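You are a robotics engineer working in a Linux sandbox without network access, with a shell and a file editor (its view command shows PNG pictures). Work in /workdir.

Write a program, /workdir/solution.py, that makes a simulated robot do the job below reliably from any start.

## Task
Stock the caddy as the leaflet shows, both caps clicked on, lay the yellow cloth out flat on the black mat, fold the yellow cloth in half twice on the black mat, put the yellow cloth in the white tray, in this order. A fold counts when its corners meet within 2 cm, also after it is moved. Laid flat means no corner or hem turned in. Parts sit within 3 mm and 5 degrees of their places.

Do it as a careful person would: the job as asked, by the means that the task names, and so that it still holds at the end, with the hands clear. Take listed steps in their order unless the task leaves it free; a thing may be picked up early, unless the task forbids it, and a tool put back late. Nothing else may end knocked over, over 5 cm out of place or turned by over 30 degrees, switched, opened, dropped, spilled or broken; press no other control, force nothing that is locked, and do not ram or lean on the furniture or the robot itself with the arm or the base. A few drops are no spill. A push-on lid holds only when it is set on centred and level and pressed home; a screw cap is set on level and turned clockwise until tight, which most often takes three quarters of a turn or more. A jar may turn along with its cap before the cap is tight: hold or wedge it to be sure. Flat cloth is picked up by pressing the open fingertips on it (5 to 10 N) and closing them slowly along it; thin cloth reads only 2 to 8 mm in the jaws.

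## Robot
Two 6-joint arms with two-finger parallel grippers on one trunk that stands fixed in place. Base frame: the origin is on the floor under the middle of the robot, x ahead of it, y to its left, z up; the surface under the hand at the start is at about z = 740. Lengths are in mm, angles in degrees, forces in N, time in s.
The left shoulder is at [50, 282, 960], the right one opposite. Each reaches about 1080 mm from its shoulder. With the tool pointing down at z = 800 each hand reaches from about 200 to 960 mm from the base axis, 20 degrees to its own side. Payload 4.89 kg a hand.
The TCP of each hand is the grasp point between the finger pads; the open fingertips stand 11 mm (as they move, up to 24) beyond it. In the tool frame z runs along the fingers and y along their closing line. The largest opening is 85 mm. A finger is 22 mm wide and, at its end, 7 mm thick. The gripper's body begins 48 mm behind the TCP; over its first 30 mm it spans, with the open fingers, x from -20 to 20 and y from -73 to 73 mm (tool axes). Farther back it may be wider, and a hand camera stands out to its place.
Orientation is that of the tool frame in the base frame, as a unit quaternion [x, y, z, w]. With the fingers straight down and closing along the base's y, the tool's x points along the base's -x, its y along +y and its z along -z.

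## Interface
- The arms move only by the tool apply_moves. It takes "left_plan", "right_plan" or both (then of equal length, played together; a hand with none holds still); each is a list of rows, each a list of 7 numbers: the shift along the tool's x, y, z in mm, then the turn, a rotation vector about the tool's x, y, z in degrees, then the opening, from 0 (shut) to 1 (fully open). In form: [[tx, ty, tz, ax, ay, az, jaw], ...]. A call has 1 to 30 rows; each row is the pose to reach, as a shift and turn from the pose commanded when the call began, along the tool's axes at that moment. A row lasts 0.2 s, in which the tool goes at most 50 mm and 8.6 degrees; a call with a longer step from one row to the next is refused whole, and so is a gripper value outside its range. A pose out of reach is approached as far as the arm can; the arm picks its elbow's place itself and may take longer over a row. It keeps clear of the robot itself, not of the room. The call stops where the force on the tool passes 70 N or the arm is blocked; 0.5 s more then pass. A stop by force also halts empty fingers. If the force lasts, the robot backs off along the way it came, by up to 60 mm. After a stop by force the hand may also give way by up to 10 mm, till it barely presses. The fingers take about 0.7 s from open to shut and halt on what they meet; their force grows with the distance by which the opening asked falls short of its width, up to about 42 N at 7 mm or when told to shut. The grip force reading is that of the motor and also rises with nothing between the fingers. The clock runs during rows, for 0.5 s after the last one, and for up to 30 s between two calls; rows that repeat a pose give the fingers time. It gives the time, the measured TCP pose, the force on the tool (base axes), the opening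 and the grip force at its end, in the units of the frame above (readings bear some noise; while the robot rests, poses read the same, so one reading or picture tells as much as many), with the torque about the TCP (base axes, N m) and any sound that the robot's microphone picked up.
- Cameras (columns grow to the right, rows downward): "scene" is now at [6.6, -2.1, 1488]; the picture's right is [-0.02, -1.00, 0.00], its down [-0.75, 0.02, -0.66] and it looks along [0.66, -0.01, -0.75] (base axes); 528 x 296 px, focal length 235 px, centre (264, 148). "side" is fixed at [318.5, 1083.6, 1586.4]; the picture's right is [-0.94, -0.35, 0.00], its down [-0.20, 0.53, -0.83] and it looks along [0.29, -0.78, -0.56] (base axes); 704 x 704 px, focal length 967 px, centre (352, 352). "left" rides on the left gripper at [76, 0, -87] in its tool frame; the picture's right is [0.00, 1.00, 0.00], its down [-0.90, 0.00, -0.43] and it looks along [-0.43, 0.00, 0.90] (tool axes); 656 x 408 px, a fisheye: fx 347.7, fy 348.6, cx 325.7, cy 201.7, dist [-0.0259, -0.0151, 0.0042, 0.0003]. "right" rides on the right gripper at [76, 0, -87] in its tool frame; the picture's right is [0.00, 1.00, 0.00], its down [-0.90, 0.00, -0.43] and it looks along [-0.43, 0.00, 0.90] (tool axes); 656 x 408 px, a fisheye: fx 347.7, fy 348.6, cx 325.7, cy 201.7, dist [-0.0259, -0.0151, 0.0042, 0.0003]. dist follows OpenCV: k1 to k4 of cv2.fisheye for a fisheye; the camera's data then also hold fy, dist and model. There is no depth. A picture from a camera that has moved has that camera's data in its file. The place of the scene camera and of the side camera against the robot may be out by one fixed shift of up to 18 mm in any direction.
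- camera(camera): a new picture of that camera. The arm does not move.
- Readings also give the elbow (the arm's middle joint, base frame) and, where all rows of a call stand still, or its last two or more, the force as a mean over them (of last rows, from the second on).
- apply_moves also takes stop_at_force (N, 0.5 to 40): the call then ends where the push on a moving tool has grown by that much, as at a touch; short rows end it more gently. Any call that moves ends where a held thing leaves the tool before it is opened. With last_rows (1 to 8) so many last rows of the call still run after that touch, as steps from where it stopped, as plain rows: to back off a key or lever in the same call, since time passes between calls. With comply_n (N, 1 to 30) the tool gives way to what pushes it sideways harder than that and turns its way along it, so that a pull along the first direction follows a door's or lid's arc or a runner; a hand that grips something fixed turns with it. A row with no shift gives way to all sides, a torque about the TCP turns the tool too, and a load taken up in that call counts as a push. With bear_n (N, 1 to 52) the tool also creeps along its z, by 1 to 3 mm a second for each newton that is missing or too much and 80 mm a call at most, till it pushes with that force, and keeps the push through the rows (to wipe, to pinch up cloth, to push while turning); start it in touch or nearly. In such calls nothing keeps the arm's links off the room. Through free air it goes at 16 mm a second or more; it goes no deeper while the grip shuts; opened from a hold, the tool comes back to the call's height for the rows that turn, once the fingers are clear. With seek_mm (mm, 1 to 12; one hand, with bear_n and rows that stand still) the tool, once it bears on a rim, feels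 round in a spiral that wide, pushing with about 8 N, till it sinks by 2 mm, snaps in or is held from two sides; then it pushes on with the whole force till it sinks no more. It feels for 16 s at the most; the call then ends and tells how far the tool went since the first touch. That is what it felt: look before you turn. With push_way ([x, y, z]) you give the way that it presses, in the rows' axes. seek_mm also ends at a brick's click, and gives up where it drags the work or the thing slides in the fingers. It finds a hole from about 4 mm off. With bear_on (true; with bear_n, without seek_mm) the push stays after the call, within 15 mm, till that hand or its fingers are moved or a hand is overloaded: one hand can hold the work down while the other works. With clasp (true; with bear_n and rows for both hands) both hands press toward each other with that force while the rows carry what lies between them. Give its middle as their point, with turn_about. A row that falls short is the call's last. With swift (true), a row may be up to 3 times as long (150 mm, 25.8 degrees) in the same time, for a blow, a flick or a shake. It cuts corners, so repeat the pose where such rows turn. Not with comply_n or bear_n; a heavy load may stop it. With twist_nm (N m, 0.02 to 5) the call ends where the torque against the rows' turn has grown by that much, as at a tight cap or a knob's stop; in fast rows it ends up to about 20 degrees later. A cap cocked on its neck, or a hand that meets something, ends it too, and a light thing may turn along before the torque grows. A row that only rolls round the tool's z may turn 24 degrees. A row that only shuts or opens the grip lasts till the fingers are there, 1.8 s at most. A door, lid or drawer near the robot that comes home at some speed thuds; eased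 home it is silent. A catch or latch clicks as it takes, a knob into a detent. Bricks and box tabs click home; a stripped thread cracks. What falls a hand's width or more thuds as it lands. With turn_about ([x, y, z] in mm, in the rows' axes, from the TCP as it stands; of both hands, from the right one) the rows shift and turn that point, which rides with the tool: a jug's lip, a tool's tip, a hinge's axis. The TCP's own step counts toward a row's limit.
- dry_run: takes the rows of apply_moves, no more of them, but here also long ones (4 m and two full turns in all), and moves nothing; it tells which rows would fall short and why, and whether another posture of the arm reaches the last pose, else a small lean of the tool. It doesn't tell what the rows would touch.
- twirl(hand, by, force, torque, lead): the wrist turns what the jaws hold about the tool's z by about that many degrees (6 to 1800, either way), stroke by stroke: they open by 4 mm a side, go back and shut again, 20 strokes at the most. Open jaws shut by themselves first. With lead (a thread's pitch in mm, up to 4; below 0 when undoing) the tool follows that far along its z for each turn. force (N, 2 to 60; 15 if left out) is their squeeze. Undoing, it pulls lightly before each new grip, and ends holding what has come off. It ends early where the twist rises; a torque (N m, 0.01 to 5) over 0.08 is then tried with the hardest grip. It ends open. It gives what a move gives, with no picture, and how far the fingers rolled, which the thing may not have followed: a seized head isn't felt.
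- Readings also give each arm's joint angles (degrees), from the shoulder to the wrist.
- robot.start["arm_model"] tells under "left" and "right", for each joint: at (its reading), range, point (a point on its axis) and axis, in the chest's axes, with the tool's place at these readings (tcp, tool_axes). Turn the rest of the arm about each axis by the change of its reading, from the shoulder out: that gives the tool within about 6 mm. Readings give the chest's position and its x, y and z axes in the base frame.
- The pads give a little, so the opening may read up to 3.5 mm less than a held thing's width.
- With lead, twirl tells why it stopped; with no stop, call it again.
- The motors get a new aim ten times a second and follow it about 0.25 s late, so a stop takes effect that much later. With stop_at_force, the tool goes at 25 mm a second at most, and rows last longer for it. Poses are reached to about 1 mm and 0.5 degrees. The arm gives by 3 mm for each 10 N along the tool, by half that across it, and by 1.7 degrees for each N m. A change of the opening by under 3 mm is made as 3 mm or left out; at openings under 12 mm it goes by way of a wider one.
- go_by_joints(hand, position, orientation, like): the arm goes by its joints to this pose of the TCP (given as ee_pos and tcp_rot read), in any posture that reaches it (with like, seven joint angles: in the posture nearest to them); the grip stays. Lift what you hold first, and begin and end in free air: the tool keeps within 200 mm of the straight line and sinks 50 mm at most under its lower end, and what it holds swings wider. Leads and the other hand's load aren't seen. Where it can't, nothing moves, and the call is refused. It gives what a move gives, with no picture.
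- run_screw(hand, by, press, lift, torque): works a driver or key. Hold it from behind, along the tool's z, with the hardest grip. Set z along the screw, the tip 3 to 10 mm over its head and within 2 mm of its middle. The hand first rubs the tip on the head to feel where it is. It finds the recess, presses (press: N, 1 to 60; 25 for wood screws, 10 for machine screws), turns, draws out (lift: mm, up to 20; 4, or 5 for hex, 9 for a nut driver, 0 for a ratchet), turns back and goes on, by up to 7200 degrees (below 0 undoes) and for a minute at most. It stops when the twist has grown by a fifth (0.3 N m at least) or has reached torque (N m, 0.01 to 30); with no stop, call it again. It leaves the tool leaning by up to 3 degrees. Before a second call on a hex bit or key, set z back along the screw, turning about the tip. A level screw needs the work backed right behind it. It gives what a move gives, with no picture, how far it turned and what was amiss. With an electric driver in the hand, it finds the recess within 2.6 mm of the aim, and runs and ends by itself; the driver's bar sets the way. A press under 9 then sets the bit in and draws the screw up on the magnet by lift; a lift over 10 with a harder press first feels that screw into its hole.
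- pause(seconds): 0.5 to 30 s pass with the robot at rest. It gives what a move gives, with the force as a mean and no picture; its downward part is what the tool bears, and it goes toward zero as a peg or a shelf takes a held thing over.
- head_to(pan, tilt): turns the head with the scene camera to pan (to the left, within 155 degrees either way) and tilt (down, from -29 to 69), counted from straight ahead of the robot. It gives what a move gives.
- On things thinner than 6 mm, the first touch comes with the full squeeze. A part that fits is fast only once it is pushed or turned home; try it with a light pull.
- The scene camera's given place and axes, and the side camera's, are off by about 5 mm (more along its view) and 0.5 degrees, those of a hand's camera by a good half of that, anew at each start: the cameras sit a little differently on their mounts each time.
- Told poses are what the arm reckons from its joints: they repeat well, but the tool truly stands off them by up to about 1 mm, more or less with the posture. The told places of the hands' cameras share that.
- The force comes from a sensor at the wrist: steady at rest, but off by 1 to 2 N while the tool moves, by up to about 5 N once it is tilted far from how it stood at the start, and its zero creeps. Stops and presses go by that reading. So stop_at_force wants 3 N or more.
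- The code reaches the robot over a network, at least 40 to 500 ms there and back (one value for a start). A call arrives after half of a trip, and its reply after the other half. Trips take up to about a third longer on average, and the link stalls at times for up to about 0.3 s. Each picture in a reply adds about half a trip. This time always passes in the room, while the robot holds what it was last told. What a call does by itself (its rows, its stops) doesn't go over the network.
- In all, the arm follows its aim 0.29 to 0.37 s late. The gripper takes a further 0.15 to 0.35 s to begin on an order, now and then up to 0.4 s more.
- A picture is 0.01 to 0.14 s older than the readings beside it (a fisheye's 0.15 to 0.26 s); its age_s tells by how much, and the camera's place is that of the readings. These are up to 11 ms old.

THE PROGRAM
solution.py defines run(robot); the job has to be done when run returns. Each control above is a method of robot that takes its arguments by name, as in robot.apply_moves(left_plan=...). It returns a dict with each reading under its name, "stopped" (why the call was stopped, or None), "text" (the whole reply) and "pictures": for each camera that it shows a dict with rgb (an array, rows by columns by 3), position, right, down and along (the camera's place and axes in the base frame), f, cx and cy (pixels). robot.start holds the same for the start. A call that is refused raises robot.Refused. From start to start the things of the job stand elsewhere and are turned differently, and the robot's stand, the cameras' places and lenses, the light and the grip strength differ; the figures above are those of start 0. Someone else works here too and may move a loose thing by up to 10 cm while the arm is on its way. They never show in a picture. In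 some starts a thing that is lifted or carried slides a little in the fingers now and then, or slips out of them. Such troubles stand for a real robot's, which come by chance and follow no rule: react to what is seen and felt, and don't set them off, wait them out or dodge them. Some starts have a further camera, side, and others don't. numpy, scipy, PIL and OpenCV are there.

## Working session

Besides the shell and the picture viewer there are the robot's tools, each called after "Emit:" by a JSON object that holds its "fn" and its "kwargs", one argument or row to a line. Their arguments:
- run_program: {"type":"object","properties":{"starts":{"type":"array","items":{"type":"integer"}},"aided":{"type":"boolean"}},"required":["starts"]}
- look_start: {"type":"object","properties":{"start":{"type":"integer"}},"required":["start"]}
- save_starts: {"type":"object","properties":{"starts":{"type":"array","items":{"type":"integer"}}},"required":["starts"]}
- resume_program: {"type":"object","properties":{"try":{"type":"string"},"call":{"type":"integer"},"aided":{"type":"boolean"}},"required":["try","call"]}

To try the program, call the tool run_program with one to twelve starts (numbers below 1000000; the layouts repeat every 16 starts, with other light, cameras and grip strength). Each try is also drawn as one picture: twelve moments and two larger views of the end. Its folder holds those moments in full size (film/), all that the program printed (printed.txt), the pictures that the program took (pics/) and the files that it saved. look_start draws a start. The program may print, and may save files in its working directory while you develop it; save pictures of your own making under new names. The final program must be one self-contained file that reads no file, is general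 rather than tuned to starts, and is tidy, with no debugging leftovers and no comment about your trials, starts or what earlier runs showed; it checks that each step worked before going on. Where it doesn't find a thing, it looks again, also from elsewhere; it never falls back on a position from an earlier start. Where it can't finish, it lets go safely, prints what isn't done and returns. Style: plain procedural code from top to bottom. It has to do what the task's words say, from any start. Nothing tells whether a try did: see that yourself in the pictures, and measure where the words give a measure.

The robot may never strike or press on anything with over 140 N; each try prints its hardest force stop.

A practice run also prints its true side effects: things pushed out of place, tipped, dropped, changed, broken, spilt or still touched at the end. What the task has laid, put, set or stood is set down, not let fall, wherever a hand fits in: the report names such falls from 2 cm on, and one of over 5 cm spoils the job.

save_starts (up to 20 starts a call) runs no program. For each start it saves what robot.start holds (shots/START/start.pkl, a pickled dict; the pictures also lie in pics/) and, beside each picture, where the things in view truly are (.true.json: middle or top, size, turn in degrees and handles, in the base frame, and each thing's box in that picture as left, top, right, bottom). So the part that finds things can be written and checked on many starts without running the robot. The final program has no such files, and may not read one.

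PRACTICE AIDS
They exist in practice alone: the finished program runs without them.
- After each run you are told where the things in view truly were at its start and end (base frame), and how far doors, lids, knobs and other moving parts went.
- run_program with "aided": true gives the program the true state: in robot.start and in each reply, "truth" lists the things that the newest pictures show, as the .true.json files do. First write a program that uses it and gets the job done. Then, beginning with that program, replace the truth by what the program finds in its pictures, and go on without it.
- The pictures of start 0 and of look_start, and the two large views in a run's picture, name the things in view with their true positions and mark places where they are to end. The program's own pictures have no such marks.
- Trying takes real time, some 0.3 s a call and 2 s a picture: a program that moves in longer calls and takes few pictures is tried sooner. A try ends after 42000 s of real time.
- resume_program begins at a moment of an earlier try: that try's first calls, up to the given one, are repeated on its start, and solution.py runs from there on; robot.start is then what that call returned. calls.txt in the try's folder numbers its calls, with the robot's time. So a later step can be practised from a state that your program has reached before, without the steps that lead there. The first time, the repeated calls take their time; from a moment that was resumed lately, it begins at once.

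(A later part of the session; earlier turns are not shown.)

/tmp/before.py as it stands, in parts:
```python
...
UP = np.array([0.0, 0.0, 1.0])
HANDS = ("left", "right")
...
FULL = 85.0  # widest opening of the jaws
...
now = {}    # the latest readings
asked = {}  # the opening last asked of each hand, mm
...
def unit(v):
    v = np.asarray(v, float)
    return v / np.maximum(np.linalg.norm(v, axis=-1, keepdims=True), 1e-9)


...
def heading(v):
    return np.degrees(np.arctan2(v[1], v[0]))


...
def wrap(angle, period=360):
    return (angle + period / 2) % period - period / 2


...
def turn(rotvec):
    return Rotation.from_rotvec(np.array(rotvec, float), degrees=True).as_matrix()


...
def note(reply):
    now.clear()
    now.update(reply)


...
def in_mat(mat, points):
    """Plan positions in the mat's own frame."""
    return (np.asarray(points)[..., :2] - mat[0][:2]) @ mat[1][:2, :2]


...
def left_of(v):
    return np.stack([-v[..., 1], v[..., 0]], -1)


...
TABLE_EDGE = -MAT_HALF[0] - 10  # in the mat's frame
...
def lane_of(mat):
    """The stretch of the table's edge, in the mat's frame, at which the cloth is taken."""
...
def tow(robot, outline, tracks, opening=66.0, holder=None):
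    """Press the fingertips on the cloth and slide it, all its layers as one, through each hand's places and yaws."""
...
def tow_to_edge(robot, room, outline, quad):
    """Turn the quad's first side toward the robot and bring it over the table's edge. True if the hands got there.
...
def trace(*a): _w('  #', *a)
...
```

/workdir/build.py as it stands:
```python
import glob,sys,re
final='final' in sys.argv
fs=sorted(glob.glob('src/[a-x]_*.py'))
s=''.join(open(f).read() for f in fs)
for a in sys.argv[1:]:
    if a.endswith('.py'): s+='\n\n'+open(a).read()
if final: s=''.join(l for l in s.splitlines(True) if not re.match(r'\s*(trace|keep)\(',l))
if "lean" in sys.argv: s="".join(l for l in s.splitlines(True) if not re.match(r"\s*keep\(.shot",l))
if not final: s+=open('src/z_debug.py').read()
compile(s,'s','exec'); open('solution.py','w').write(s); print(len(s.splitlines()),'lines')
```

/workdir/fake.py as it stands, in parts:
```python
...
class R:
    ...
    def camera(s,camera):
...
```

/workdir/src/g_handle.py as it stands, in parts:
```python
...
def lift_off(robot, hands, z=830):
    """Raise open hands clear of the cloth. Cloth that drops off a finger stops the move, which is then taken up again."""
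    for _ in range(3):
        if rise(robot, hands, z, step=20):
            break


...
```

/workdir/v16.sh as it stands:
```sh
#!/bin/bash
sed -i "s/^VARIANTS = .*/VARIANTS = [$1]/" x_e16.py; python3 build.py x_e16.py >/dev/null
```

```bash
cd /workdir && ./v16.sh '(10, 14, 66, 46, "bear", 0, 0, 0)' && tail -3 x_e16.py && cat x_e17.py
```

```text
        trace("REL", force, step, opening, point, side, spin, tilt, "tipz %.1f" % (z - tip(opening) - MAT), tq, f, "lag %.0f" % wrap(first + 135 - heading(stack - centre)), (after - before)[1:, :2].round().astype(int).tolist(), after[:, 2].astype(int).tolist())

VARIANTS = [(10, 14, 66, 46, "bear", 0, 0, 0)]
def T_(robot, cam="scene"):
    return {t["name"]: t for t in robot.camera(camera=cam)["truth"]}

def run(robot):
    note(robot.start)
    for hand in HANDS: asked[hand] = FULL
    T = T_(robot); first = T["black mat"]["yaw"]  # way from the leading side into the packet
    def state():
        c = T_(robot)["yellow cloth"]; k = np.array(c["own_corners"])
        F = np.array([toward(first), toward(first + 90)])
        return np.array(c["centre"][:2]), np.c_[(k - k[0])[:, :2] @ F.T, k[:, 2] - 743], k.mean(0)[:2]
    centre, before, stack = state(); trace("REL start", before.round().astype(int).tolist())
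    for force, step, opening, point, mode in VARIANTS:
        first = heading(stack - centre) - 135
        centre, before, stack = state()
        a, l = toward(first), toward(first + 90)
        course = [(centre - 90 * a * t * (2 - t) - 90 * l * t ** 2, first + 90 * t) for t in np.linspace(0, 1, 10)]
        twist = wrap(first + 45, 180) - 45 - first
        track = [(m - (72 - point) * toward(y), y + twist) for m, y in course]
        place, yaw = track[0]
        hover(robot, {"right": (place - opening / 2 * toward(yaw + 90), toward(yaw + 90), yaw)}, opening, 0)
        press_cloth(robot, ["right"], force)
        z = pose("right")[0][2]; tq = now["right_ft_torque"]
        f0 = first
        def show(w): trace("REL", w, state()[1].round().astype(int).tolist(), now["right_force"])
        show("pressed")
        for i, j in ((1, 2), (2, 3), (3, 6), (6, 10)):
            go_through(robot, {"right": [(at(p, pose("right")[0][2]), down(y)) for p, y in track[i:j]]}, step=step, settle=1, bear_n=force)
            first = course[j - 1][1]; show("t%d" % j)
        for k in range(4):
            shift(robot, "right", at(4 * toward(first), 0), settle=1, bear_n=force); show("back")
        first = f0
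        f = now["right_force"]
        lift_off(robot, ["right"], 830)
        first += 90
        centre, after, stack = state()
        trace("REL", force, step, opening, point, mode, "tipz %.1f" % (z - tip(opening) - MAT), tq, f, "lag %.0f" % wrap(first + 135 - heading(stack - centre)), (after - before)[1:, :2].round().astype(int).tolist(), after[:, 2].astype(int).tolist())

VARIANTS = [(10, 14, 66, 46, "bear")]
```

Emit:
{"fn": "resume_program", "kwargs": {
  "try": "135_start1022",
  "call": 318,
  "aided": true
}}

```text
start 1022: the program ran to its end; ended at 702 s after 11 calls; force stops 0; side effects: none; picture: runs/144_start1022/film.png
truly, at the start (base frame, mm): cleaning caddy middle [775.0, 217.0, 757.0], turned 93.0 degrees; screen spray middle [610.0, 330.0, 792.0], turned 144.0 degrees; dusting brush middle [677.0, 277.0, 787.0], turned -35.0 degrees; swab tube middle [703.0, 333.0, 773.0], turned -41.0 degrees; spray cap middle [567.0, 251.0, 754.0], turned 165.0 degrees; swab tube top middle [557.0, 370.0, 750.0], turned 129.0 degrees; yellow cloth middle [826.0, -423.0, 762.0], its own corners [[796.0, -440.0, 744.0], [894.0, -421.0, 742.0], [773.0, -426.0, 756.0], [731.0, -474.0, 741.0]], 23% lying open; black mat top [674.0, -55.0, 742.0], turned -97.0 degrees; white tray top [562.0, -409.0, 744.0], turned -97.0 degrees; white tray middle [562.0, -409.0, 752.0], turned -97.0 degrees; battery packet middle [491.0, -582.0, 748.0], turned -4.0 degrees; bit packet middle [610.0, -596.0, 748.0], turned -11.0 degrees; pick tin middle [705.0, -608.0, 748.0], turned -97.0 degrees; teal kit box inner wall middle [571.0, -716.0, 741.0], turned to -0.0 degrees (shut 90.0, open 0.0)
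truly, at the end (base frame, mm): cleaning caddy middle [775.0, 217.0, 757.0], turned 93.0 degrees; screen spray middle [778.0, 171.0, 800.0], turned 144.0 degrees; dusting brush middle [775.0, 220.0, 794.0], turned -35.0 degrees; swab tube middle [773.0, 264.0, 780.0], turned -39.0 degrees; spray cap middle [778.0, 171.0, 842.0], turned 165.0 degrees; swab tube top middle [773.0, 264.0, 813.0], turned 136.0 degrees; yellow cloth middle [558.0, -21.0, 747.0], its own corners [[504.0, 60.0, 755.0], [519.0, 66.0, 751.0], [498.0, 57.0, 756.0], [507.0, 58.0, 751.0]], 26% lying open; black mat top [674.0, -55.0, 742.0], turned -97.0 degrees; white tray top [562.0, -409.0, 744.0], turned -97.0 degrees; white tray middle [562.0, -409.0, 752.0], turned -97.0 degrees
truly, parts that move: teal kit box inner wall turns from 90 (shut) to 0 (open) degrees: -0 at the start, -0 to -0 on the way, -0 at the end; teal kit box right front ear turns from 90 (shut) to 0 (open) degrees: -0 at the start, -0 to -0 on the way, -0 at the end; teal kit box wall top turns from 90 (shut) to 0 (open) degrees: -0 at the start, -0 to -0 on the way, -0 at the end; teal kit box left front ear turns from 90 (shut) to 0 (open) degrees: -0 at the start, -0 to -0 on the way, -0 at the end
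```

```bash
cd /workdir && grep REL runs/144_start1022/log.txt; for r in 136 137 138 139 140 141 142 143; do grep REL runs/${r}_start1014/log.txt | tail -1; done; grep "REL start" runs/143_start1014/log.txt; ./v16.sh '(10, 14, 30, 40, "bear", -25, 0, 0)'
```

```text
  # REL start [[0, 0, 11], [15, 12, 6], [5, 4, 10], [2, -2, 8]]
  # REL 10 14 66 46 0 0 0 tipz 2.2 [0.05, 0.09, 0.01] [5.6, 0.2, 11.0] lag 4 [[0, -4], [-10, -8], [1, 0]] [12, 8, 13, 8]
  # REL 20 14 66 46 bear tipz 1.5 [0.06, 0.27, 0.11] [-5.4, 4.9, 16.5] lag 42 [[5, -12], [2, 95], [2, 80]] [0, 0, 1, 26]
  # REL 3 14 66 46 bear tipz 4.1 [-0.12, 0.06, 0.01] [2.2, 0.6, 2.9] lag 4 [[0, 0], [-16, -3], [-1, -2]] [1, 0, 13, 2]
  # REL 24 14 66 46 bear tipz 2.3 [-0.04, 0.26, 0.0] [4.2, 1.8, 10.7] lag -4 [[1, -3], [-22, -8], [-8, -7]] [1, 0, 12, 3]
  # REL 10 4 66 46 bear tipz 3.1 [-0.05, 0.03, 0.0] [5.2, 1.8, 11.2] lag 5 [[1, 0], [-12, -2], [0, -2]] [1, 0, 15, 2]
  # REL 10 14 66 46 bear tipz 3.1 [-0.04, 0.1, -0.01] [-4.6, 1.7, 10.7] lag 5 [[0, 0], [-9, -2], [0, -1]] [1, 0, 16, 2]
  # REL 10 14 80 24 8 0 0 tipz 4.1 [0.02, -0.02, -0.01] [5.0, 2.2, 9.9] lag 1 [[0, 0], [-2, 5], [0, 0]] [1, 0, 16, 2]
  # REL 10 14 30 40 -25 0 0 tipz 3.5 [-0.14, -0.01, 0.01] [5.0, 2.6, 10.2] lag 4 [[1, 0], [-3, -1], [0, -1]] [1, 0, 18, 2]
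  # REL 10 14 66 46 0 0 15 tipz 4.9 [-0.14, 0.23, 0.06] [1.1, 1.3, 1.5] lag 7 [[0, 0], [-38, -11], [-24, -8]] [1, 0, 13, 0]
  # REL start [[0, 0, 1], [-1, -1, 0], [3, -9, 18], [5, 11, 2]]
```

Emit:
{"fn": "resume_program", "kwargs": {
  "try": "135_start1022",
  "call": 318,
  "aided": true
}}

```text
start 1022: the program ran to its end; ended at 700 s after 10 calls; force stops 0; side effects: none; picture: runs/145_start1022/film.png
truly, at the start (base frame, mm): cleaning caddy middle [775.0, 217.0, 757.0], turned 93.0 degrees; screen spray middle [610.0, 330.0, 792.0], turned 144.0 degrees; dusting brush middle [677.0, 277.0, 787.0], turned -35.0 degrees; swab tube middle [703.0, 333.0, 773.0], turned -41.0 degrees; spray cap middle [567.0, 251.0, 754.0], turned 165.0 degrees; swab tube top middle [557.0, 370.0, 750.0], turned 129.0 degrees; yellow cloth middle [826.0, -423.0, 762.0], its own corners [[796.0, -440.0, 744.0], [894.0, -421.0, 742.0], [773.0, -426.0, 756.0], [731.0, -474.0, 741.0]], 23% lying open; black mat top [674.0, -55.0, 742.0], turned -97.0 degrees; white tray top [562.0, -409.0, 744.0], turned -97.0 degrees; white tray middle [562.0, -409.0, 752.0], turned -97.0 degrees; battery packet middle [491.0, -582.0, 748.0], turned -4.0 degrees; bit packet middle [610.0, -596.0, 748.0], turned -11.0 degrees; pick tin middle [705.0, -608.0, 748.0], turned -97.0 degrees; teal kit box inner wall middle [571.0, -716.0, 741.0], turned to -0.0 degrees (shut 90.0, open 0.0)
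truly, at the end (base frame, mm): cleaning caddy middle [775.0, 217.0, 757.0], turned 93.0 degrees; screen spray middle [778.0, 171.0, 800.0], turned 144.0 degrees; dusting brush middle [775.0, 220.0, 794.0], turned -35.0 degrees; swab tube middle [773.0, 264.0, 780.0], turned -39.0 degrees; spray cap middle [778.0, 171.0, 842.0], turned 165.0 degrees; swab tube top middle [773.0, 264.0, 813.0], turned 136.0 degrees; yellow cloth middle [559.0, -24.0, 747.0], its own corners [[507.0, 58.0, 753.0], [522.0, 65.0, 749.0], [509.0, 59.0, 754.0], [508.0, 56.0, 751.0]], 26% lying open; black mat top [674.0, -55.0, 742.0], turned -97.0 degrees; white tray top [562.0, -409.0, 744.0], turned -97.0 degrees; white tray middle [562.0, -409.0, 752.0], turned -97.0 degrees
truly, parts that move: teal kit box inner wall turns from 90 (shut) to 0 (open) degrees: -0 at the start, -0 to -0 on the way, -0 at the end; teal kit box wall top turns from 90 (shut) to 0 (open) degrees: -0 at the start, -0 to -0 on the way, -0 at the end
```

```bash
cd /workdir && grep REL runs/145_start1022/log.txt
```

```text
  # REL start [[0, 0, 11], [15, 12, 6], [5, 4, 10], [2, -2, 8]]
  # REL 10 14 30 40 -25 0 0 tipz 2.9 [0.05, 0.09, 0.02] [3.7, 0.9, 9.1] lag 6 [[-1, -3], [-3, -2], [-1, 0]] [10, 6, 11, 8]
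```

```bash
cd /workdir && ./v16.sh '(10, 14, 30, 40, "bear", 0, 0, 0)'
```

```text
(no output)
```

Emit:
{"fn": "resume_program", "kwargs": {
  "try": "135_start1022",
  "call": 318,
  "aided": true
}}

```text
start 1022: the program ran to its end; ended at 701 s after 10 calls; force stops 0; side effects: none; picture: runs/146_start1022/film.png
truly, at the start (base frame, mm): cleaning caddy middle [775.0, 217.0, 757.0], turned 93.0 degrees; screen spray middle [610.0, 330.0, 792.0], turned 144.0 degrees; dusting brush middle [677.0, 277.0, 787.0], turned -35.0 degrees; swab tube middle [703.0, 333.0, 773.0], turned -41.0 degrees; spray cap middle [567.0, 251.0, 754.0], turned 165.0 degrees; swab tube top middle [557.0, 370.0, 750.0], turned 129.0 degrees; yellow cloth middle [826.0, -423.0, 762.0], its own corners [[796.0, -440.0, 744.0], [894.0, -421.0, 742.0], [773.0, -426.0, 756.0], [731.0, -474.0, 741.0]], 23% lying open; black mat top [674.0, -55.0, 742.0], turned -97.0 degrees; white tray top [562.0, -409.0, 744.0], turned -97.0 degrees; white tray middle [562.0, -409.0, 752.0], turned -97.0 degrees; battery packet middle [491.0, -582.0, 748.0], turned -4.0 degrees; bit packet middle [610.0, -596.0, 748.0], turned -11.0 degrees; pick tin middle [705.0, -608.0, 748.0], turned -97.0 degrees; teal kit box inner wall middle [571.0, -716.0, 741.0], turned to -0.0 degrees (shut 90.0, open 0.0)
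truly, at the end (base frame, mm): cleaning caddy middle [775.0, 217.0, 757.0], turned 93.0 degrees; screen spray middle [778.0, 171.0, 800.0], turned 144.0 degrees; dusting brush middle [775.0, 220.0, 794.0], turned -35.0 degrees; swab tube middle [773.0, 264.0, 780.0], turned -39.0 degrees; spray cap middle [778.0, 171.0, 842.0], turned 165.0 degrees; swab tube top middle [773.0, 264.0, 813.0], turned 136.0 degrees; yellow cloth middle [557.0, -20.0, 747.0], its own corners [[499.0, 57.0, 754.0], [515.0, 66.0, 749.0], [501.0, 59.0, 755.0], [501.0, 56.0, 751.0]], 26% lying open; black mat top [674.0, -55.0, 742.0], turned -97.0 degrees; white tray top [562.0, -409.0, 744.0], turned -97.0 degrees; white tray middle [562.0, -409.0, 752.0], turned -97.0 degrees
truly, parts that move: teal kit box inner wall turns from 90 (shut) to 0 (open) degrees: -0 at the start, -0 to -0 on the way, -0 at the end; teal kit box wall top turns from 90 (shut) to 0 (open) degrees: -0 at the start, -0 to -0 on the way, -0 at the end
```

```bash
cd /workdir && ./v16.sh '(10, 14, 66, 40, "bear", 0, 0, 0)'
```

```text
(no output)
```

Emit:
{"fn": "resume_program", "kwargs": {
  "try": "135_start1022",
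  "call": 318,
  "aided": true
}}

```text
start 1022: the program ran to its end; ended at 701 s after 11 calls; force stops 0; side effects: none; picture: runs/147_start1022/film.png
truly, at the start (base frame, mm): cleaning caddy middle [775.0, 217.0, 757.0], turned 93.0 degrees; screen spray middle [610.0, 330.0, 792.0], turned 144.0 degrees; dusting brush middle [677.0, 277.0, 787.0], turned -35.0 degrees; swab tube middle [703.0, 333.0, 773.0], turned -41.0 degrees; spray cap middle [567.0, 251.0, 754.0], turned 165.0 degrees; swab tube top middle [557.0, 370.0, 750.0], turned 129.0 degrees; yellow cloth middle [826.0, -423.0, 762.0], its own corners [[796.0, -440.0, 744.0], [894.0, -421.0, 742.0], [773.0, -426.0, 756.0], [731.0, -474.0, 741.0]], 23% lying open; black mat top [674.0, -55.0, 742.0], turned -97.0 degrees; white tray top [562.0, -409.0, 744.0], turned -97.0 degrees; white tray middle [562.0, -409.0, 752.0], turned -97.0 degrees; battery packet middle [491.0, -582.0, 748.0], turned -4.0 degrees; bit packet middle [610.0, -596.0, 748.0], turned -11.0 degrees; pick tin middle [705.0, -608.0, 748.0], turned -97.0 degrees; teal kit box inner wall middle [571.0, -716.0, 741.0], turned to -0.0 degrees (shut 90.0, open 0.0)
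truly, at the end (base frame, mm): cleaning caddy middle [775.0, 217.0, 757.0], turned 93.0 degrees; screen spray middle [778.0, 171.0, 800.0], turned 144.0 degrees; dusting brush middle [775.0, 220.0, 794.0], turned -35.0 degrees; swab tube middle [773.0, 264.0, 780.0], turned -39.0 degrees; spray cap middle [778.0, 171.0, 842.0], turned 165.0 degrees; swab tube top middle [773.0, 264.0, 813.0], turned 136.0 degrees; yellow cloth middle [559.0, -20.0, 747.0], its own corners [[504.0, 59.0, 755.0], [520.0, 69.0, 750.0], [500.0, 58.0, 756.0], [506.0, 58.0, 751.0]], 27% lying open; black mat top [674.0, -55.0, 742.0], turned -97.0 degrees; white tray top [562.0, -409.0, 744.0], turned -97.0 degrees; white tray middle [562.0, -409.0, 752.0], turned -97.0 degrees
truly, parts that move: teal kit box inner wall turns from 90 (shut) to 0 (open) degrees: -0 at the start, -0 to -0 on the way, -0 at the end; teal kit box wall top turns from 90 (shut) to 0 (open) degrees: -0 at the start, -0 to -0 on the way, -0 at the end
```

```bash
cd /workdir && ./v16.sh '(10, 14, 30, 40, "bear", -42, 0, 0)'
```

```text
(no output)
```

Emit:
{"fn": "resume_program", "kwargs": {
  "try": "135_start1022",
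  "call": 318,
  "aided": true
}}

```text
start 1022: the program ran to its end; ended at 701 s after 11 calls; force stops 0; side effects: none; picture: runs/148_start1022/film.png
truly, at the start (base frame, mm): cleaning caddy middle [775.0, 217.0, 757.0], turned 93.0 degrees; screen spray middle [610.0, 330.0, 792.0], turned 144.0 degrees; dusting brush middle [677.0, 277.0, 787.0], turned -35.0 degrees; swab tube middle [703.0, 333.0, 773.0], turned -41.0 degrees; spray cap middle [567.0, 251.0, 754.0], turned 165.0 degrees; swab tube top middle [557.0, 370.0, 750.0], turned 129.0 degrees; yellow cloth middle [826.0, -423.0, 762.0], its own corners [[796.0, -440.0, 744.0], [894.0, -421.0, 742.0], [773.0, -426.0, 756.0], [731.0, -474.0, 741.0]], 23% lying open; black mat top [674.0, -55.0, 742.0], turned -97.0 degrees; white tray top [562.0, -409.0, 744.0], turned -97.0 degrees; white tray middle [562.0, -409.0, 752.0], turned -97.0 degrees; battery packet middle [491.0, -582.0, 748.0], turned -4.0 degrees; bit packet middle [610.0, -596.0, 748.0], turned -11.0 degrees; pick tin middle [705.0, -608.0, 748.0], turned -97.0 degrees; teal kit box inner wall middle [571.0, -716.0, 741.0], turned to -0.0 degrees (shut 90.0, open 0.0)
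truly, at the end (base frame, mm): cleaning caddy middle [775.0, 217.0, 757.0], turned 93.0 degrees; screen spray middle [778.0, 171.0, 800.0], turned 144.0 degrees; dusting brush middle [775.0, 220.0, 794.0], turned -35.0 degrees; swab tube middle [773.0, 264.0, 780.0], turned -39.0 degrees; spray cap middle [778.0, 171.0, 842.0], turned 165.0 degrees; swab tube top middle [773.0, 264.0, 813.0], turned 136.0 degrees; yellow cloth middle [569.0, -31.0, 747.0], its own corners [[536.0, 58.0, 753.0], [545.0, 61.0, 752.0], [520.0, 57.0, 750.0], [538.0, 57.0, 750.0]], 27% lying open; black mat top [674.0, -55.0, 742.0], turned -97.0 degrees; white tray top [562.0, -409.0, 744.0], turned -97.0 degrees; white tray middle [562.0, -409.0, 752.0], turned -97.0 degrees
truly, parts that move: teal kit box inner wall turns from 90 (shut) to 0 (open) degrees: -0 at the start, -0 to -0 on the way, -0 at the end; teal kit box wall top turns from 90 (shut) to 0 (open) degrees: -0 at the start, -0 to -0 on the way, -0 at the end
```

```bash
cd /workdir && for r in 146 147 148; do grep REL runs/${r}_start1022/log.txt | tail -1; done
```

```text
  # REL 10 14 30 40 0 0 0 tipz 3.1 [-0.01, 0.04, 0.0] [4.7, 0.3, 10.2] lag 2 [[0, -1], [-3, -1], [0, 1]] [11, 6, 12, 8]
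  # REL 10 14 66 40 0 0 0 tipz 2.5 [0.03, 0.02, 0.01] [5.3, 0.4, 11.5] lag 3 [[0, 0], [-8, -5], [0, 1]] [12, 7, 13, 8]
  # REL 10 14 30 40 -42 0 0 tipz 3.7 [0.03, 0.17, 0.03] [4.9, 1.6, 10.5] lag 15 [[-6, -8], [-20, -7], [0, 1]] [10, 9, 7, 7]
```

```bash
cd /workdir && ./v16.sh '(10, 14, 18, 46, "bear", 0, 0, 0)'
```

```text
(no output)
```

Emit:
{"fn": "resume_program", "kwargs": {
  "try": "135_start1022",
  "call": 318,
  "aided": true
}}

```text
start 1022: the program ran to its end; ended at 700 s after 10 calls; force stops 0; side effects: none; picture: runs/149_start1022/film.png
truly, at the start (base frame, mm): cleaning caddy middle [775.0, 217.0, 757.0], turned 93.0 degrees; screen spray middle [610.0, 330.0, 792.0], turned 144.0 degrees; dusting brush middle [677.0, 277.0, 787.0], turned -35.0 degrees; swab tube middle [703.0, 333.0, 773.0], turned -41.0 degrees; spray cap middle [567.0, 251.0, 754.0], turned 165.0 degrees; swab tube top middle [557.0, 370.0, 750.0], turned 129.0 degrees; yellow cloth middle [826.0, -423.0, 762.0], its own corners [[796.0, -440.0, 744.0], [894.0, -421.0, 742.0], [773.0, -426.0, 756.0], [731.0, -474.0, 741.0]], 23% lying open; black mat top [674.0, -55.0, 742.0], turned -97.0 degrees; white tray top [562.0, -409.0, 744.0], turned -97.0 degrees; white tray middle [562.0, -409.0, 752.0], turned -97.0 degrees; battery packet middle [491.0, -582.0, 748.0], turned -4.0 degrees; bit packet middle [610.0, -596.0, 748.0], turned -11.0 degrees; pick tin middle [705.0, -608.0, 748.0], turned -97.0 degrees; teal kit box inner wall middle [571.0, -716.0, 741.0], turned to -0.0 degrees (shut 90.0, open 0.0)
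truly, at the end (base frame, mm): cleaning caddy middle [775.0, 217.0, 757.0], turned 93.0 degrees; screen spray middle [778.0, 171.0, 800.0], turned 144.0 degrees; dusting brush middle [775.0, 220.0, 794.0], turned -35.0 degrees; swab tube middle [773.0, 264.0, 780.0], turned -39.0 degrees; spray cap middle [778.0, 171.0, 842.0], turned 165.0 degrees; swab tube top middle [773.0, 264.0, 813.0], turned 136.0 degrees; yellow cloth middle [559.0, -20.0, 747.0], its own corners [[502.0, 58.0, 754.0], [519.0, 67.0, 749.0], [505.0, 59.0, 754.0], [504.0, 57.0, 751.0]], 27% lying open; black mat top [674.0, -55.0, 742.0], turned -97.0 degrees; white tray top [562.0, -409.0, 744.0], turned -97.0 degrees; white tray middle [562.0, -409.0, 752.0], turned -97.0 degrees
truly, parts that move: teal kit box inner wall turns from 90 (shut) to 0 (open) degrees: -0 at the start, -0 to -0 on the way, -0 at the end; teal kit box wall top turns from 90 (shut) to 0 (open) degrees: -0 at the start, -0 to -0 on the way, -0 at the end
```

Emit:
{"fn": "resume_program", "kwargs": {
  "try": "135_start1014",
  "call": 321,
  "aided": true
}}

```text
start 1014: the program ran to its end; ended at 695 s after 10 calls; force stops 0; side effects: none; picture: runs/150_start1014/film.png
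truly, at the start (base frame, mm): cleaning caddy middle [575.0, 273.0, 758.0], turned 92.0 degrees; screen spray middle [444.0, 349.0, 792.0], turned -5.0 degrees; dusting brush middle [384.0, 336.0, 787.0], turned -24.0 degrees; swab tube middle [483.0, 403.0, 773.0], turned 154.0 degrees; spray cap middle [559.0, 406.0, 754.0], turned 136.0 degrees; swab tube top middle [789.0, 355.0, 750.0], turned 104.0 degrees; yellow cloth middle [755.0, -411.0, 769.0], its own corners [[744.0, -405.0, 741.0], [828.0, -366.0, 744.0], [693.0, -391.0, 748.0], [647.0, -396.0, 742.0]], 20% lying open; black mat top [558.0, -3.0, 742.0], turned -97.0 degrees; white tray top [445.0, -357.0, 744.0], turned -97.0 degrees; white tray middle [445.0, -357.0, 752.0], turned -97.0 degrees; bit packet middle [493.0, -544.0, 748.0], turned -11.0 degrees; pick tin middle [587.0, -555.0, 748.0], turned -97.0 degrees; battery packet middle [374.0, -529.0, 748.0], turned -4.0 degrees; teal kit box inner wall middle [453.0, -664.0, 741.0], turned to -0.0 degrees (shut 90.0, open 0.0); teal kit box wall top middle [450.0, -692.0, 741.0], turned to -0.0 degrees (shut 90.0, open 0.0); leaflet middle [912.0, -9.0, 873.0], turned -99.0 degrees
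truly, at the end (base frame, mm): cleaning caddy middle [575.0, 273.0, 758.0], turned 93.0 degrees; screen spray middle [577.0, 227.0, 800.0], turned 46.0 degrees; dusting brush middle [575.0, 275.0, 794.0], turned -24.0 degrees; swab tube middle [573.0, 319.0, 780.0], turned 154.0 degrees; spray cap middle [578.0, 227.0, 842.0], turned 136.0 degrees; swab tube top middle [573.0, 320.0, 813.0], turned 104.0 degrees; yellow cloth middle [438.0, 32.0, 746.0], its own corners [[379.0, 110.0, 744.0], [379.0, 109.0, 743.0], [379.0, 99.0, 761.0], [386.0, 119.0, 745.0]], 27% lying open; black mat top [558.0, -3.0, 742.0], turned -97.0 degrees; white tray top [445.0, -357.0, 744.0], turned -97.0 degrees; white tray middle [445.0, -357.0, 752.0], turned -97.0 degrees
truly, parts that move: teal kit box inner wall turns from 90 (shut) to 0 (open) degrees: -0 at the start, -0 to -0 on the way, -0 at the end; teal kit box wall top turns from 90 (shut) to 0 (open) degrees: -0 at the start, -0 to -0 on the way, -0 at the end
```

```bash
cd /workdir && ./v16.sh '(10, 14, 30, 46, "bear", 0, 0, 0)'
```

```text
(no output)
```

Emit:
{"fn": "resume_program", "kwargs": {
  "try": "135_start1014",
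  "call": 321,
  "aided": true
}}

```text
start 1014: the program ran to its end; ended at 695 s after 10 calls; force stops 0; side effects: none; picture: runs/151_start1014/film.png
truly, at the start (base frame, mm): cleaning caddy middle [575.0, 273.0, 758.0], turned 92.0 degrees; screen spray middle [444.0, 349.0, 792.0], turned -5.0 degrees; dusting brush middle [384.0, 336.0, 787.0], turned -24.0 degrees; swab tube middle [483.0, 403.0, 773.0], turned 154.0 degrees; spray cap middle [559.0, 406.0, 754.0], turned 136.0 degrees; swab tube top middle [789.0, 355.0, 750.0], turned 104.0 degrees; yellow cloth middle [755.0, -411.0, 769.0], its own corners [[744.0, -405.0, 741.0], [828.0, -366.0, 744.0], [693.0, -391.0, 748.0], [647.0, -396.0, 742.0]], 20% lying open; black mat top [558.0, -3.0, 742.0], turned -97.0 degrees; white tray top [445.0, -357.0, 744.0], turned -97.0 degrees; white tray middle [445.0, -357.0, 752.0], turned -97.0 degrees; bit packet middle [493.0, -544.0, 748.0], turned -11.0 degrees; pick tin middle [587.0, -555.0, 748.0], turned -97.0 degrees; battery packet middle [374.0, -529.0, 748.0], turned -4.0 degrees; teal kit box inner wall middle [453.0, -664.0, 741.0], turned to -0.0 degrees (shut 90.0, open 0.0); teal kit box wall top middle [450.0, -692.0, 741.0], turned to -0.0 degrees (shut 90.0, open 0.0); leaflet middle [912.0, -9.0, 873.0], turned -99.0 degrees
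truly, at the end (base frame, mm): cleaning caddy middle [575.0, 273.0, 758.0], turned 93.0 degrees; screen spray middle [577.0, 227.0, 800.0], turned 46.0 degrees; dusting brush middle [575.0, 275.0, 794.0], turned -24.0 degrees; swab tube middle [573.0, 319.0, 780.0], turned 154.0 degrees; spray cap middle [578.0, 227.0, 842.0], turned 136.0 degrees; swab tube top middle [573.0, 320.0, 813.0], turned 104.0 degrees; yellow cloth middle [437.0, 32.0, 746.0], its own corners [[378.0, 109.0, 744.0], [377.0, 108.0, 743.0], [377.0, 99.0, 761.0], [384.0, 118.0, 745.0]], 27% lying open; black mat top [558.0, -3.0, 742.0], turned -97.0 degrees; white tray top [445.0, -357.0, 744.0], turned -97.0 degrees; white tray middle [445.0, -357.0, 752.0], turned -97.0 degrees
truly, parts that move: teal kit box inner wall turns from 90 (shut) to 0 (open) degrees: -0 at the start, -0 to -0 on the way, -0 at the end; teal kit box wall top turns from 90 (shut) to 0 (open) degrees: -0 at the start, -0 to -0 on the way, -0 at the end
```

```bash
cd /workdir && for r in 149 150 151; do grep REL runs/${r}_start*/log.txt | tail -1; done
```

```text
  # REL 10 14 18 46 0 0 0 tipz 3.0 [-0.02, 0.06, 0.0] [5.6, 0.2, 11.1] lag 3 [[1, -1], [-2, -2], [0, 1]] [11, 6, 11, 8]
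  # REL 10 14 18 46 0 0 0 tipz 3.3 [-0.09, 0.08, 0.02] [5.9, 0.5, 10.0] lag 3 [[1, 0], [-2, -2], [1, -1]] [1, 0, 18, 2]
  # REL 10 14 30 46 0 0 0 tipz 3.4 [-0.06, 0.12, 0.03] [5.6, 1.2, 10.1] lag 2 [[0, 0], [-3, -1], [0, -1]] [1, 0, 18, 2]
```

```bash
cd /workdir && sed -n 272,296p runs/135_start1014/calls.txt | tr '\n' ';'; echo; sed -n 270,293p runs/135_start1022/calls.txt | tr '\n' ';'; echo; grep -n "def stand_back" -A14 src/i_spread.py; grep -n "def on_mat" -A8 src/c_vision.py; cat t35.py
```

```text
272 579.6 s apply_moves;273 584.5 s apply_moves;274 586.2 s apply_moves;275 589.3 s apply_moves;276 589.4 s camera;277 589.6 s camera;278 591.6 s apply_moves;279 593.7 s apply_moves;280 595.9 s apply_moves;281 599.4 s apply_moves;282 602.9 s apply_moves;283 603.0 s camera;284 605.1 s apply_moves;285 605.2 s camera;286 609.2 s apply_moves;287 611.6 s apply_moves;288 611.6 s camera;289 614.9 s apply_moves;290 616.4 s apply_moves;291 620.5 s apply_moves;292 621.8 s apply_moves;293 623.5 s apply_moves;294 626.6 s apply_moves;295 632.2 s apply_moves;296 632.2 s camera;
270 587.6 s apply_moves;271 589.4 s apply_moves;272 592.5 s apply_moves;273 592.6 s camera;274 592.8 s camera;275 594.9 s apply_moves;276 597.1 s apply_moves;277 599.2 s apply_moves;278 602.8 s apply_moves;279 606.3 s apply_moves;280 606.5 s camera;281 608.6 s apply_moves;282 608.7 s camera;283 612.8 s apply_moves;284 615.2 s apply_moves;285 615.3 s camera;286 618.6 s apply_moves;287 620.1 s apply_moves;288 624.1 s apply_moves;289 625.3 s apply_moves;290 627.0 s apply_moves;291 630.4 s apply_moves;292 636.0 s apply_moves;293 636.1 s camera;
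255:def stand_back(robot, mat):
256-    """Let go of the cloth and see how it lies."""
257-    leave_cloth(robot, mat, HANDS)
258-    park(robot, ["left"])
259-    return see_cloth(robot, mat)
270:def on_mat(mat, x, y):
271-    return (mat[0] + mat[1] @ [x, y, 0])[:2]
272-
273-
274-def in_mat(mat, points):
275-    """Plan positions in the mat's own frame."""
276-    return (np.asarray(points)[..., :2] - mat[0][:2]) @ mat[1][:2, :2]
277-
278-
import glob,re,sys,numpy as np
out=[]
for d in sorted(sum([glob.glob('runs/%s*'%a) for a in sys.argv[1:]],[]),key=lambda d:int(d.split('start')[1])%16):
    do=None; last={}; before={}; c=None; edge={}; tq=''; zs={}
    for l in open(d+'/log.txt'):
        if '# DO' in l: do=l.split()[2]; before[do]=c
        if '# TRUE' in l: c=np.array(eval(re.search(r'TRUE (\[\[.*?\]\])',l)[1]),float); last[do]=c
        if '# edge' in l and do not in edge: edge[do]=l.split(']')[1].strip()
        if 'tow/press' in l and do not in zs or 'tow/press' in l and zs[do][1]: zs[do]=([round(eval(p)[2]-759.3,1) for p in re.findall(r' [lr] (\[.*?\])',l)],True)
        if ' tow/go' in l and do in zs: zs[do]=(zs[do][0],False)
    if 'tray' not in last: continue
    f0,f1,f2,f3=before['fold1'],before['fold2'],before['tray'],last['tray']
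    near=np.argsort(f0[:,0])[:2]; far=np.argsort(f0[:,0])[2:]
    nl,nr=sorted(near,key=lambda i:-f0[i,1]); fl,fr=sorted(far,key=lambda i:-f0[i,1])
    o=[fr,nr,nl,fl]; a=(f2[o]-f2[fr]); a=np.c_[-a[:,1],a[:,0],a[:,2]]; b=f3[o]-f3[fr]
    if abs(b).max()>50: continue
    u=(f1[nl]-f1[fl])[:2]*[-1,1]; v=(f1[nr]-f1[fr])[:2]*[-1,-1]
    F=lambda v:'%3d %3d'%tuple(v[:2])
    print(d[14:],'%2d'%(int(d[14:])%16),'f1: 2-1',F(v),' 3-4',F(u),'| strip: 2-1',F(a[1,:2]-v),' 3-4',F((a[2]-a[3])[:2]-u),'| quarter:',' ;'.join(F(x) for x in np.diff(b-a,axis=0)),'|',edge['tray'],zs['tray'][0])
    out.append([a,b])
np.save('/tmp/AB.npy',out)
```

```bash
cd /workdir && cat > x_e18.py <<'EOF'
def T_(robot, cam="scene"):
    return {t["name"]: t for t in robot.camera(camera=cam)["truth"]}
still_there = lambda *a: True
look = lambda *a: None
def run(robot):
    global TOW_POINT
    note(robot.start)
    for hand in HANDS: asked[hand] = FULL
    T = T_(robot); mat = [np.array(T["black mat"]["top"], float), turn(UP * wrap(T["black mat"]["yaw"] + 90, 180))]
    room = dict(mat=mat, lane=lane_of(mat))
    k = np.array(T["yellow cloth"]["own_corners"]); o = np.argsort(-k[:, 1]); L, R = o[:2], o[2:]
    L, R = sorted(L), sorted(R)
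    def rel(k):
        a = unit((k[R].mean(0) - k[L].mean(0))[:2]); F = np.array([a, left_of(a)])
        return np.array([np.r_[F @ (k[P[1]] - k[P[0]])[:2], k[P, 2] - 742] for P in (L, R)]), heading(a)
    before, h0 = rel(k)
    l, r = k[L].mean(0)[:2], k[R].mean(0)[:2]; back = left_of(unit(l - r)) * 148
    quad = np.array([l, l + back, r + back, r])
    opening, TOW_POINT = VARIANT[:2]
    tow.__defaults__ = (opening, None)
    tow_to_edge(robot, room, None, quad)
    f = now["left_force"], now["right_force"]
    lift_off(robot, HANDS, 830)
    k = np.array(T_(robot)["yellow cloth"]["own_corners"]); after, h1 = rel(k)
    trace("REL", VARIANT, L, R, before.round().astype(int).tolist(), "->", after.round().astype(int).tolist(), "lag %.1f" % (heading(mat[1][:, 0]) - h1), (TABLE_EDGE - in_mat(mat, k[L])[:, 0]).round(), f)

VARIANT = (66, 46)
EOF
cat > v18.sh <<'EOF'
#!/bin/bash
sed -i "s/^VARIANT = .*/VARIANT = ($1)/" x_e18.py; python3 build.py x_e18.py >/dev/null
EOF
chmod +x v18.sh; ./v18.sh "66, 46"
```

```text
(no output)
```

Emit:
{"fn": "resume_program", "kwargs": {
  "try": "135_start1014",
  "call": 285,
  "aided": true
}}

```text
start 1014: the program ran to its end; ended at 623 s after 9 calls; force stops 0; side effects: none; picture: runs/152_start1014/film.png
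truly, at the start (base frame, mm): cleaning caddy middle [575.0, 273.0, 758.0], turned 92.0 degrees; screen spray middle [444.0, 349.0, 792.0], turned -5.0 degrees; dusting brush middle [384.0, 336.0, 787.0], turned -24.0 degrees; swab tube middle [483.0, 403.0, 773.0], turned 154.0 degrees; spray cap middle [559.0, 406.0, 754.0], turned 136.0 degrees; swab tube top middle [789.0, 355.0, 750.0], turned 104.0 degrees; yellow cloth middle [755.0, -411.0, 769.0], its own corners [[744.0, -405.0, 741.0], [828.0, -366.0, 744.0], [693.0, -391.0, 748.0], [647.0, -396.0, 742.0]], 20% lying open; black mat top [558.0, -3.0, 742.0], turned -97.0 degrees; white tray top [445.0, -357.0, 744.0], turned -97.0 degrees; white tray middle [445.0, -357.0, 752.0], turned -97.0 degrees; bit packet middle [493.0, -544.0, 748.0], turned -11.0 degrees; pick tin middle [587.0, -555.0, 748.0], turned -97.0 degrees; battery packet middle [374.0, -529.0, 748.0], turned -4.0 degrees; teal kit box inner wall middle [453.0, -664.0, 741.0], turned to -0.0 degrees (shut 90.0, open 0.0); teal kit box wall top middle [450.0, -692.0, 741.0], turned to -0.0 degrees (shut 90.0, open 0.0); leaflet middle [912.0, -9.0, 873.0], turned -99.0 degrees
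truly, at the end (base frame, mm): cleaning caddy middle [575.0, 273.0, 758.0], turned 93.0 degrees; screen spray middle [577.0, 227.0, 800.0], turned 46.0 degrees; dusting brush middle [575.0, 275.0, 794.0], turned -24.0 degrees; swab tube middle [573.0, 319.0, 780.0], turned 154.0 degrees; spray cap middle [578.0, 227.0, 842.0], turned 136.0 degrees; swab tube top middle [573.0, 320.0, 813.0], turned 104.0 degrees; yellow cloth middle [436.0, -55.0, 743.0], its own corners [[590.0, -8.0, 745.0], [593.0, -9.0, 743.0], [315.0, 35.0, 726.0], [302.0, 35.0, 738.0]], 50% lying open; black mat top [558.0, -3.0, 742.0], turned -97.0 degrees; white tray top [445.0, -357.0, 744.0], turned -97.0 degrees; white tray middle [445.0, -357.0, 752.0], turned -97.0 degrees; leaflet middle [912.0, -9.0, 873.0], turned -99.0 degrees
truly, parts that move: teal kit box inner wall turns from 90 (shut) to 0 (open) degrees: -0 at the start, -0 to -0 on the way, -0 at the end; teal kit box wall top turns from 90 (shut) to 0 (open) degrees: -0 at the start, -0 to -0 on the way, -0 at the end; teal kit box front wall turns from 90 (shut) to 0 (open) degrees: -0 at the start, -0 to -0 on the way, -0 at the end; teal kit box left front ear turns from 90 (shut) to 0 (open) degrees: -0 at the start, -0 to -0 on the way, -0 at the end
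```

```bash
cd /workdir && ./v18.sh "24, 46"
```

```text
(no output)
```

Emit:
{"fn": "resume_program", "kwargs": {
  "try": "135_start1014",
  "call": 285,
  "aided": true
}}

```text
start 1014: the program ran to its end; ended at 621 s after 8 calls; force stops 0; side effects: none; picture: runs/153_start1014/film.png
truly, at the start (base frame, mm): cleaning caddy middle [575.0, 273.0, 758.0], turned 92.0 degrees; screen spray middle [444.0, 349.0, 792.0], turned -5.0 degrees; dusting brush middle [384.0, 336.0, 787.0], turned -24.0 degrees; swab tube middle [483.0, 403.0, 773.0], turned 154.0 degrees; spray cap middle [559.0, 406.0, 754.0], turned 136.0 degrees; swab tube top middle [789.0, 355.0, 750.0], turned 104.0 degrees; yellow cloth middle [755.0, -411.0, 769.0], its own corners [[744.0, -405.0, 741.0], [828.0, -366.0, 744.0], [693.0, -391.0, 748.0], [647.0, -396.0, 742.0]], 20% lying open; black mat top [558.0, -3.0, 742.0], turned -97.0 degrees; white tray top [445.0, -357.0, 744.0], turned -97.0 degrees; white tray middle [445.0, -357.0, 752.0], turned -97.0 degrees; bit packet middle [493.0, -544.0, 748.0], turned -11.0 degrees; pick tin middle [587.0, -555.0, 748.0], turned -97.0 degrees; battery packet middle [374.0, -529.0, 748.0], turned -4.0 degrees; teal kit box inner wall middle [453.0, -664.0, 741.0], turned to -0.0 degrees (shut 90.0, open 0.0); teal kit box wall top middle [450.0, -692.0, 741.0], turned to -0.0 degrees (shut 90.0, open 0.0); leaflet middle [912.0, -9.0, 873.0], turned -99.0 degrees
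truly, at the end (base frame, mm): cleaning caddy middle [575.0, 273.0, 758.0], turned 93.0 degrees; screen spray middle [577.0, 227.0, 800.0], turned 46.0 degrees; dusting brush middle [575.0, 275.0, 794.0], turned -24.0 degrees; swab tube middle [573.0, 319.0, 780.0], turned 154.0 degrees; spray cap middle [578.0, 227.0, 842.0], turned 136.0 degrees; swab tube top middle [573.0, 320.0, 813.0], turned 104.0 degrees; yellow cloth middle [437.0, -54.0, 743.0], its own corners [[591.0, -7.0, 745.0], [594.0, -7.0, 743.0], [311.0, 33.0, 727.0], [304.0, 36.0, 738.0]], 50% lying open; black mat top [558.0, -3.0, 742.0], turned -97.0 degrees; white tray top [445.0, -357.0, 744.0], turned -97.0 degrees; white tray middle [445.0, -357.0, 752.0], turned -97.0 degrees; leaflet middle [912.0, -9.0, 873.0], turned -99.0 degrees
truly, parts that move: teal kit box inner wall turns from 90 (shut) to 0 (open) degrees: -0 at the start, -0 to -0 on the way, -0 at the end; teal kit box wall top turns from 90 (shut) to 0 (open) degrees: -0 at the start, -0 to -0 on the way, -0 at the end
```

```bash
cd /workdir && for r in 152 153; do grep REL runs/${r}_start*/log.txt | tail -1; done
```

```text
  # REL (66, 46) [np.int64(2), np.int64(3)] [np.int64(0), np.int64(1)] [[2, 2, 1, 4], [3, 0, 3, 1]] -> [[-13, -2, -16, -4], [3, -1, 3, 1]] lag 1.7 [ 7. 20.] ([4.7, 2.0, 9.9], [2.9, -2.9, 9.5])
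  # REL (24, 46) [np.int64(2), np.int64(3)] [np.int64(0), np.int64(1)] [[2, 2, 1, 4], [3, 0, 3, 1]] -> [[-7, 2, -15, -4], [3, 0, 3, 1]] lag 1.3 [11. 18.] ([4.2, 2.2, 10.0], [3.2, -2.7, 8.4])
```

```bash
cd /workdir && ./v18.sh "14, 46"
```

```text
(no output)
```

Emit:
{"fn": "resume_program", "kwargs": {
  "try": "135_start1014",
  "call": 285,
  "aided": true
}}

```text
start 1014: the program ran to its end; ended at 621 s after 8 calls; force stops 0; side effects: none; picture: runs/154_start1014/film.png
truly, at the start (base frame, mm): cleaning caddy middle [575.0, 273.0, 758.0], turned 92.0 degrees; screen spray middle [444.0, 349.0, 792.0], turned -5.0 degrees; dusting brush middle [384.0, 336.0, 787.0], turned -24.0 degrees; swab tube middle [483.0, 403.0, 773.0], turned 154.0 degrees; spray cap middle [559.0, 406.0, 754.0], turned 136.0 degrees; swab tube top middle [789.0, 355.0, 750.0], turned 104.0 degrees; yellow cloth middle [755.0, -411.0, 769.0], its own corners [[744.0, -405.0, 741.0], [828.0, -366.0, 744.0], [693.0, -391.0, 748.0], [647.0, -396.0, 742.0]], 20% lying open; black mat top [558.0, -3.0, 742.0], turned -97.0 degrees; white tray top [445.0, -357.0, 744.0], turned -97.0 degrees; white tray middle [445.0, -357.0, 752.0], turned -97.0 degrees; bit packet middle [493.0, -544.0, 748.0], turned -11.0 degrees; pick tin middle [587.0, -555.0, 748.0], turned -97.0 degrees; battery packet middle [374.0, -529.0, 748.0], turned -4.0 degrees; teal kit box inner wall middle [453.0, -664.0, 741.0], turned to -0.0 degrees (shut 90.0, open 0.0); teal kit box wall top middle [450.0, -692.0, 741.0], turned to -0.0 degrees (shut 90.0, open 0.0); leaflet middle [912.0, -9.0, 873.0], turned -99.0 degrees
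truly, at the end (base frame, mm): cleaning caddy middle [575.0, 273.0, 758.0], turned 93.0 degrees; screen spray middle [577.0, 227.0, 800.0], turned 46.0 degrees; dusting brush middle [575.0, 275.0, 794.0], turned -24.0 degrees; swab tube middle [573.0, 319.0, 780.0], turned 154.0 degrees; spray cap middle [578.0, 227.0, 842.0], turned 136.0 degrees; swab tube top middle [573.0, 320.0, 813.0], turned 104.0 degrees; yellow cloth middle [437.0, -54.0, 743.0], its own corners [[590.0, -7.0, 745.0], [593.0, -6.0, 743.0], [311.0, 32.0, 726.0], [304.0, 34.0, 738.0]], 50% lying open; black mat top [558.0, -3.0, 742.0], turned -97.0 degrees; white tray top [445.0, -357.0, 744.0], turned -97.0 degrees; white tray middle [445.0, -357.0, 752.0], turned -97.0 degrees; leaflet middle [912.0, -9.0, 873.0], turned -99.0 degrees
truly, parts that move: teal kit box inner wall turns from 90 (shut) to 0 (open) degrees: -0 at the start, -0 to -0 on the way, -0 at the end; teal kit box wall top turns from 90 (shut) to 0 (open) degrees: -0 at the start, -0 to -0 on the way, -0 at the end
```

```bash
cd /workdir && ./v18.sh "36, 46"
```

```text
(no output)
```

Emit:
{"fn": "resume_program", "kwargs": {
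  "try": "135_start1014",
  "call": 285,
  "aided": true
}}

```text
start 1014: the program ran to its end; ended at 621 s after 8 calls; force stops 0; side effects: none; picture: runs/155_start1014/film.png
truly, at the start (base frame, mm): cleaning caddy middle [575.0, 273.0, 758.0], turned 92.0 degrees; screen spray middle [444.0, 349.0, 792.0], turned -5.0 degrees; dusting brush middle [384.0, 336.0, 787.0], turned -24.0 degrees; swab tube middle [483.0, 403.0, 773.0], turned 154.0 degrees; spray cap middle [559.0, 406.0, 754.0], turned 136.0 degrees; swab tube top middle [789.0, 355.0, 750.0], turned 104.0 degrees; yellow cloth middle [755.0, -411.0, 769.0], its own corners [[744.0, -405.0, 741.0], [828.0, -366.0, 744.0], [693.0, -391.0, 748.0], [647.0, -396.0, 742.0]], 20% lying open; black mat top [558.0, -3.0, 742.0], turned -97.0 degrees; white tray top [445.0, -357.0, 744.0], turned -97.0 degrees; white tray middle [445.0, -357.0, 752.0], turned -97.0 degrees; bit packet middle [493.0, -544.0, 748.0], turned -11.0 degrees; pick tin middle [587.0, -555.0, 748.0], turned -97.0 degrees; battery packet middle [374.0, -529.0, 748.0], turned -4.0 degrees; teal kit box inner wall middle [453.0, -664.0, 741.0], turned to -0.0 degrees (shut 90.0, open 0.0); teal kit box wall top middle [450.0, -692.0, 741.0], turned to -0.0 degrees (shut 90.0, open 0.0); leaflet middle [912.0, -9.0, 873.0], turned -99.0 degrees
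truly, at the end (base frame, mm): cleaning caddy middle [575.0, 273.0, 758.0], turned 93.0 degrees; screen spray middle [577.0, 227.0, 800.0], turned 46.0 degrees; dusting brush middle [575.0, 275.0, 794.0], turned -24.0 degrees; swab tube middle [573.0, 319.0, 780.0], turned 154.0 degrees; spray cap middle [578.0, 227.0, 842.0], turned 136.0 degrees; swab tube top middle [573.0, 320.0, 813.0], turned 104.0 degrees; yellow cloth middle [437.0, -55.0, 743.0], its own corners [[590.0, -7.0, 745.0], [593.0, -8.0, 743.0], [312.0, 33.0, 727.0], [304.0, 35.0, 738.0]], 50% lying open; black mat top [558.0, -3.0, 742.0], turned -97.0 degrees; white tray top [445.0, -357.0, 744.0], turned -97.0 degrees; white tray middle [445.0, -357.0, 752.0], turned -97.0 degrees; leaflet middle [912.0, -9.0, 873.0], turned -99.0 degrees
truly, parts that move: teal kit box inner wall turns from 90 (shut) to 0 (open) degrees: -0 at the start, -0 to -0 on the way, -0 at the end; teal kit box wall top turns from 90 (shut) to 0 (open) degrees: -0 at the start, -0 to -0 on the way, -0 at the end
```

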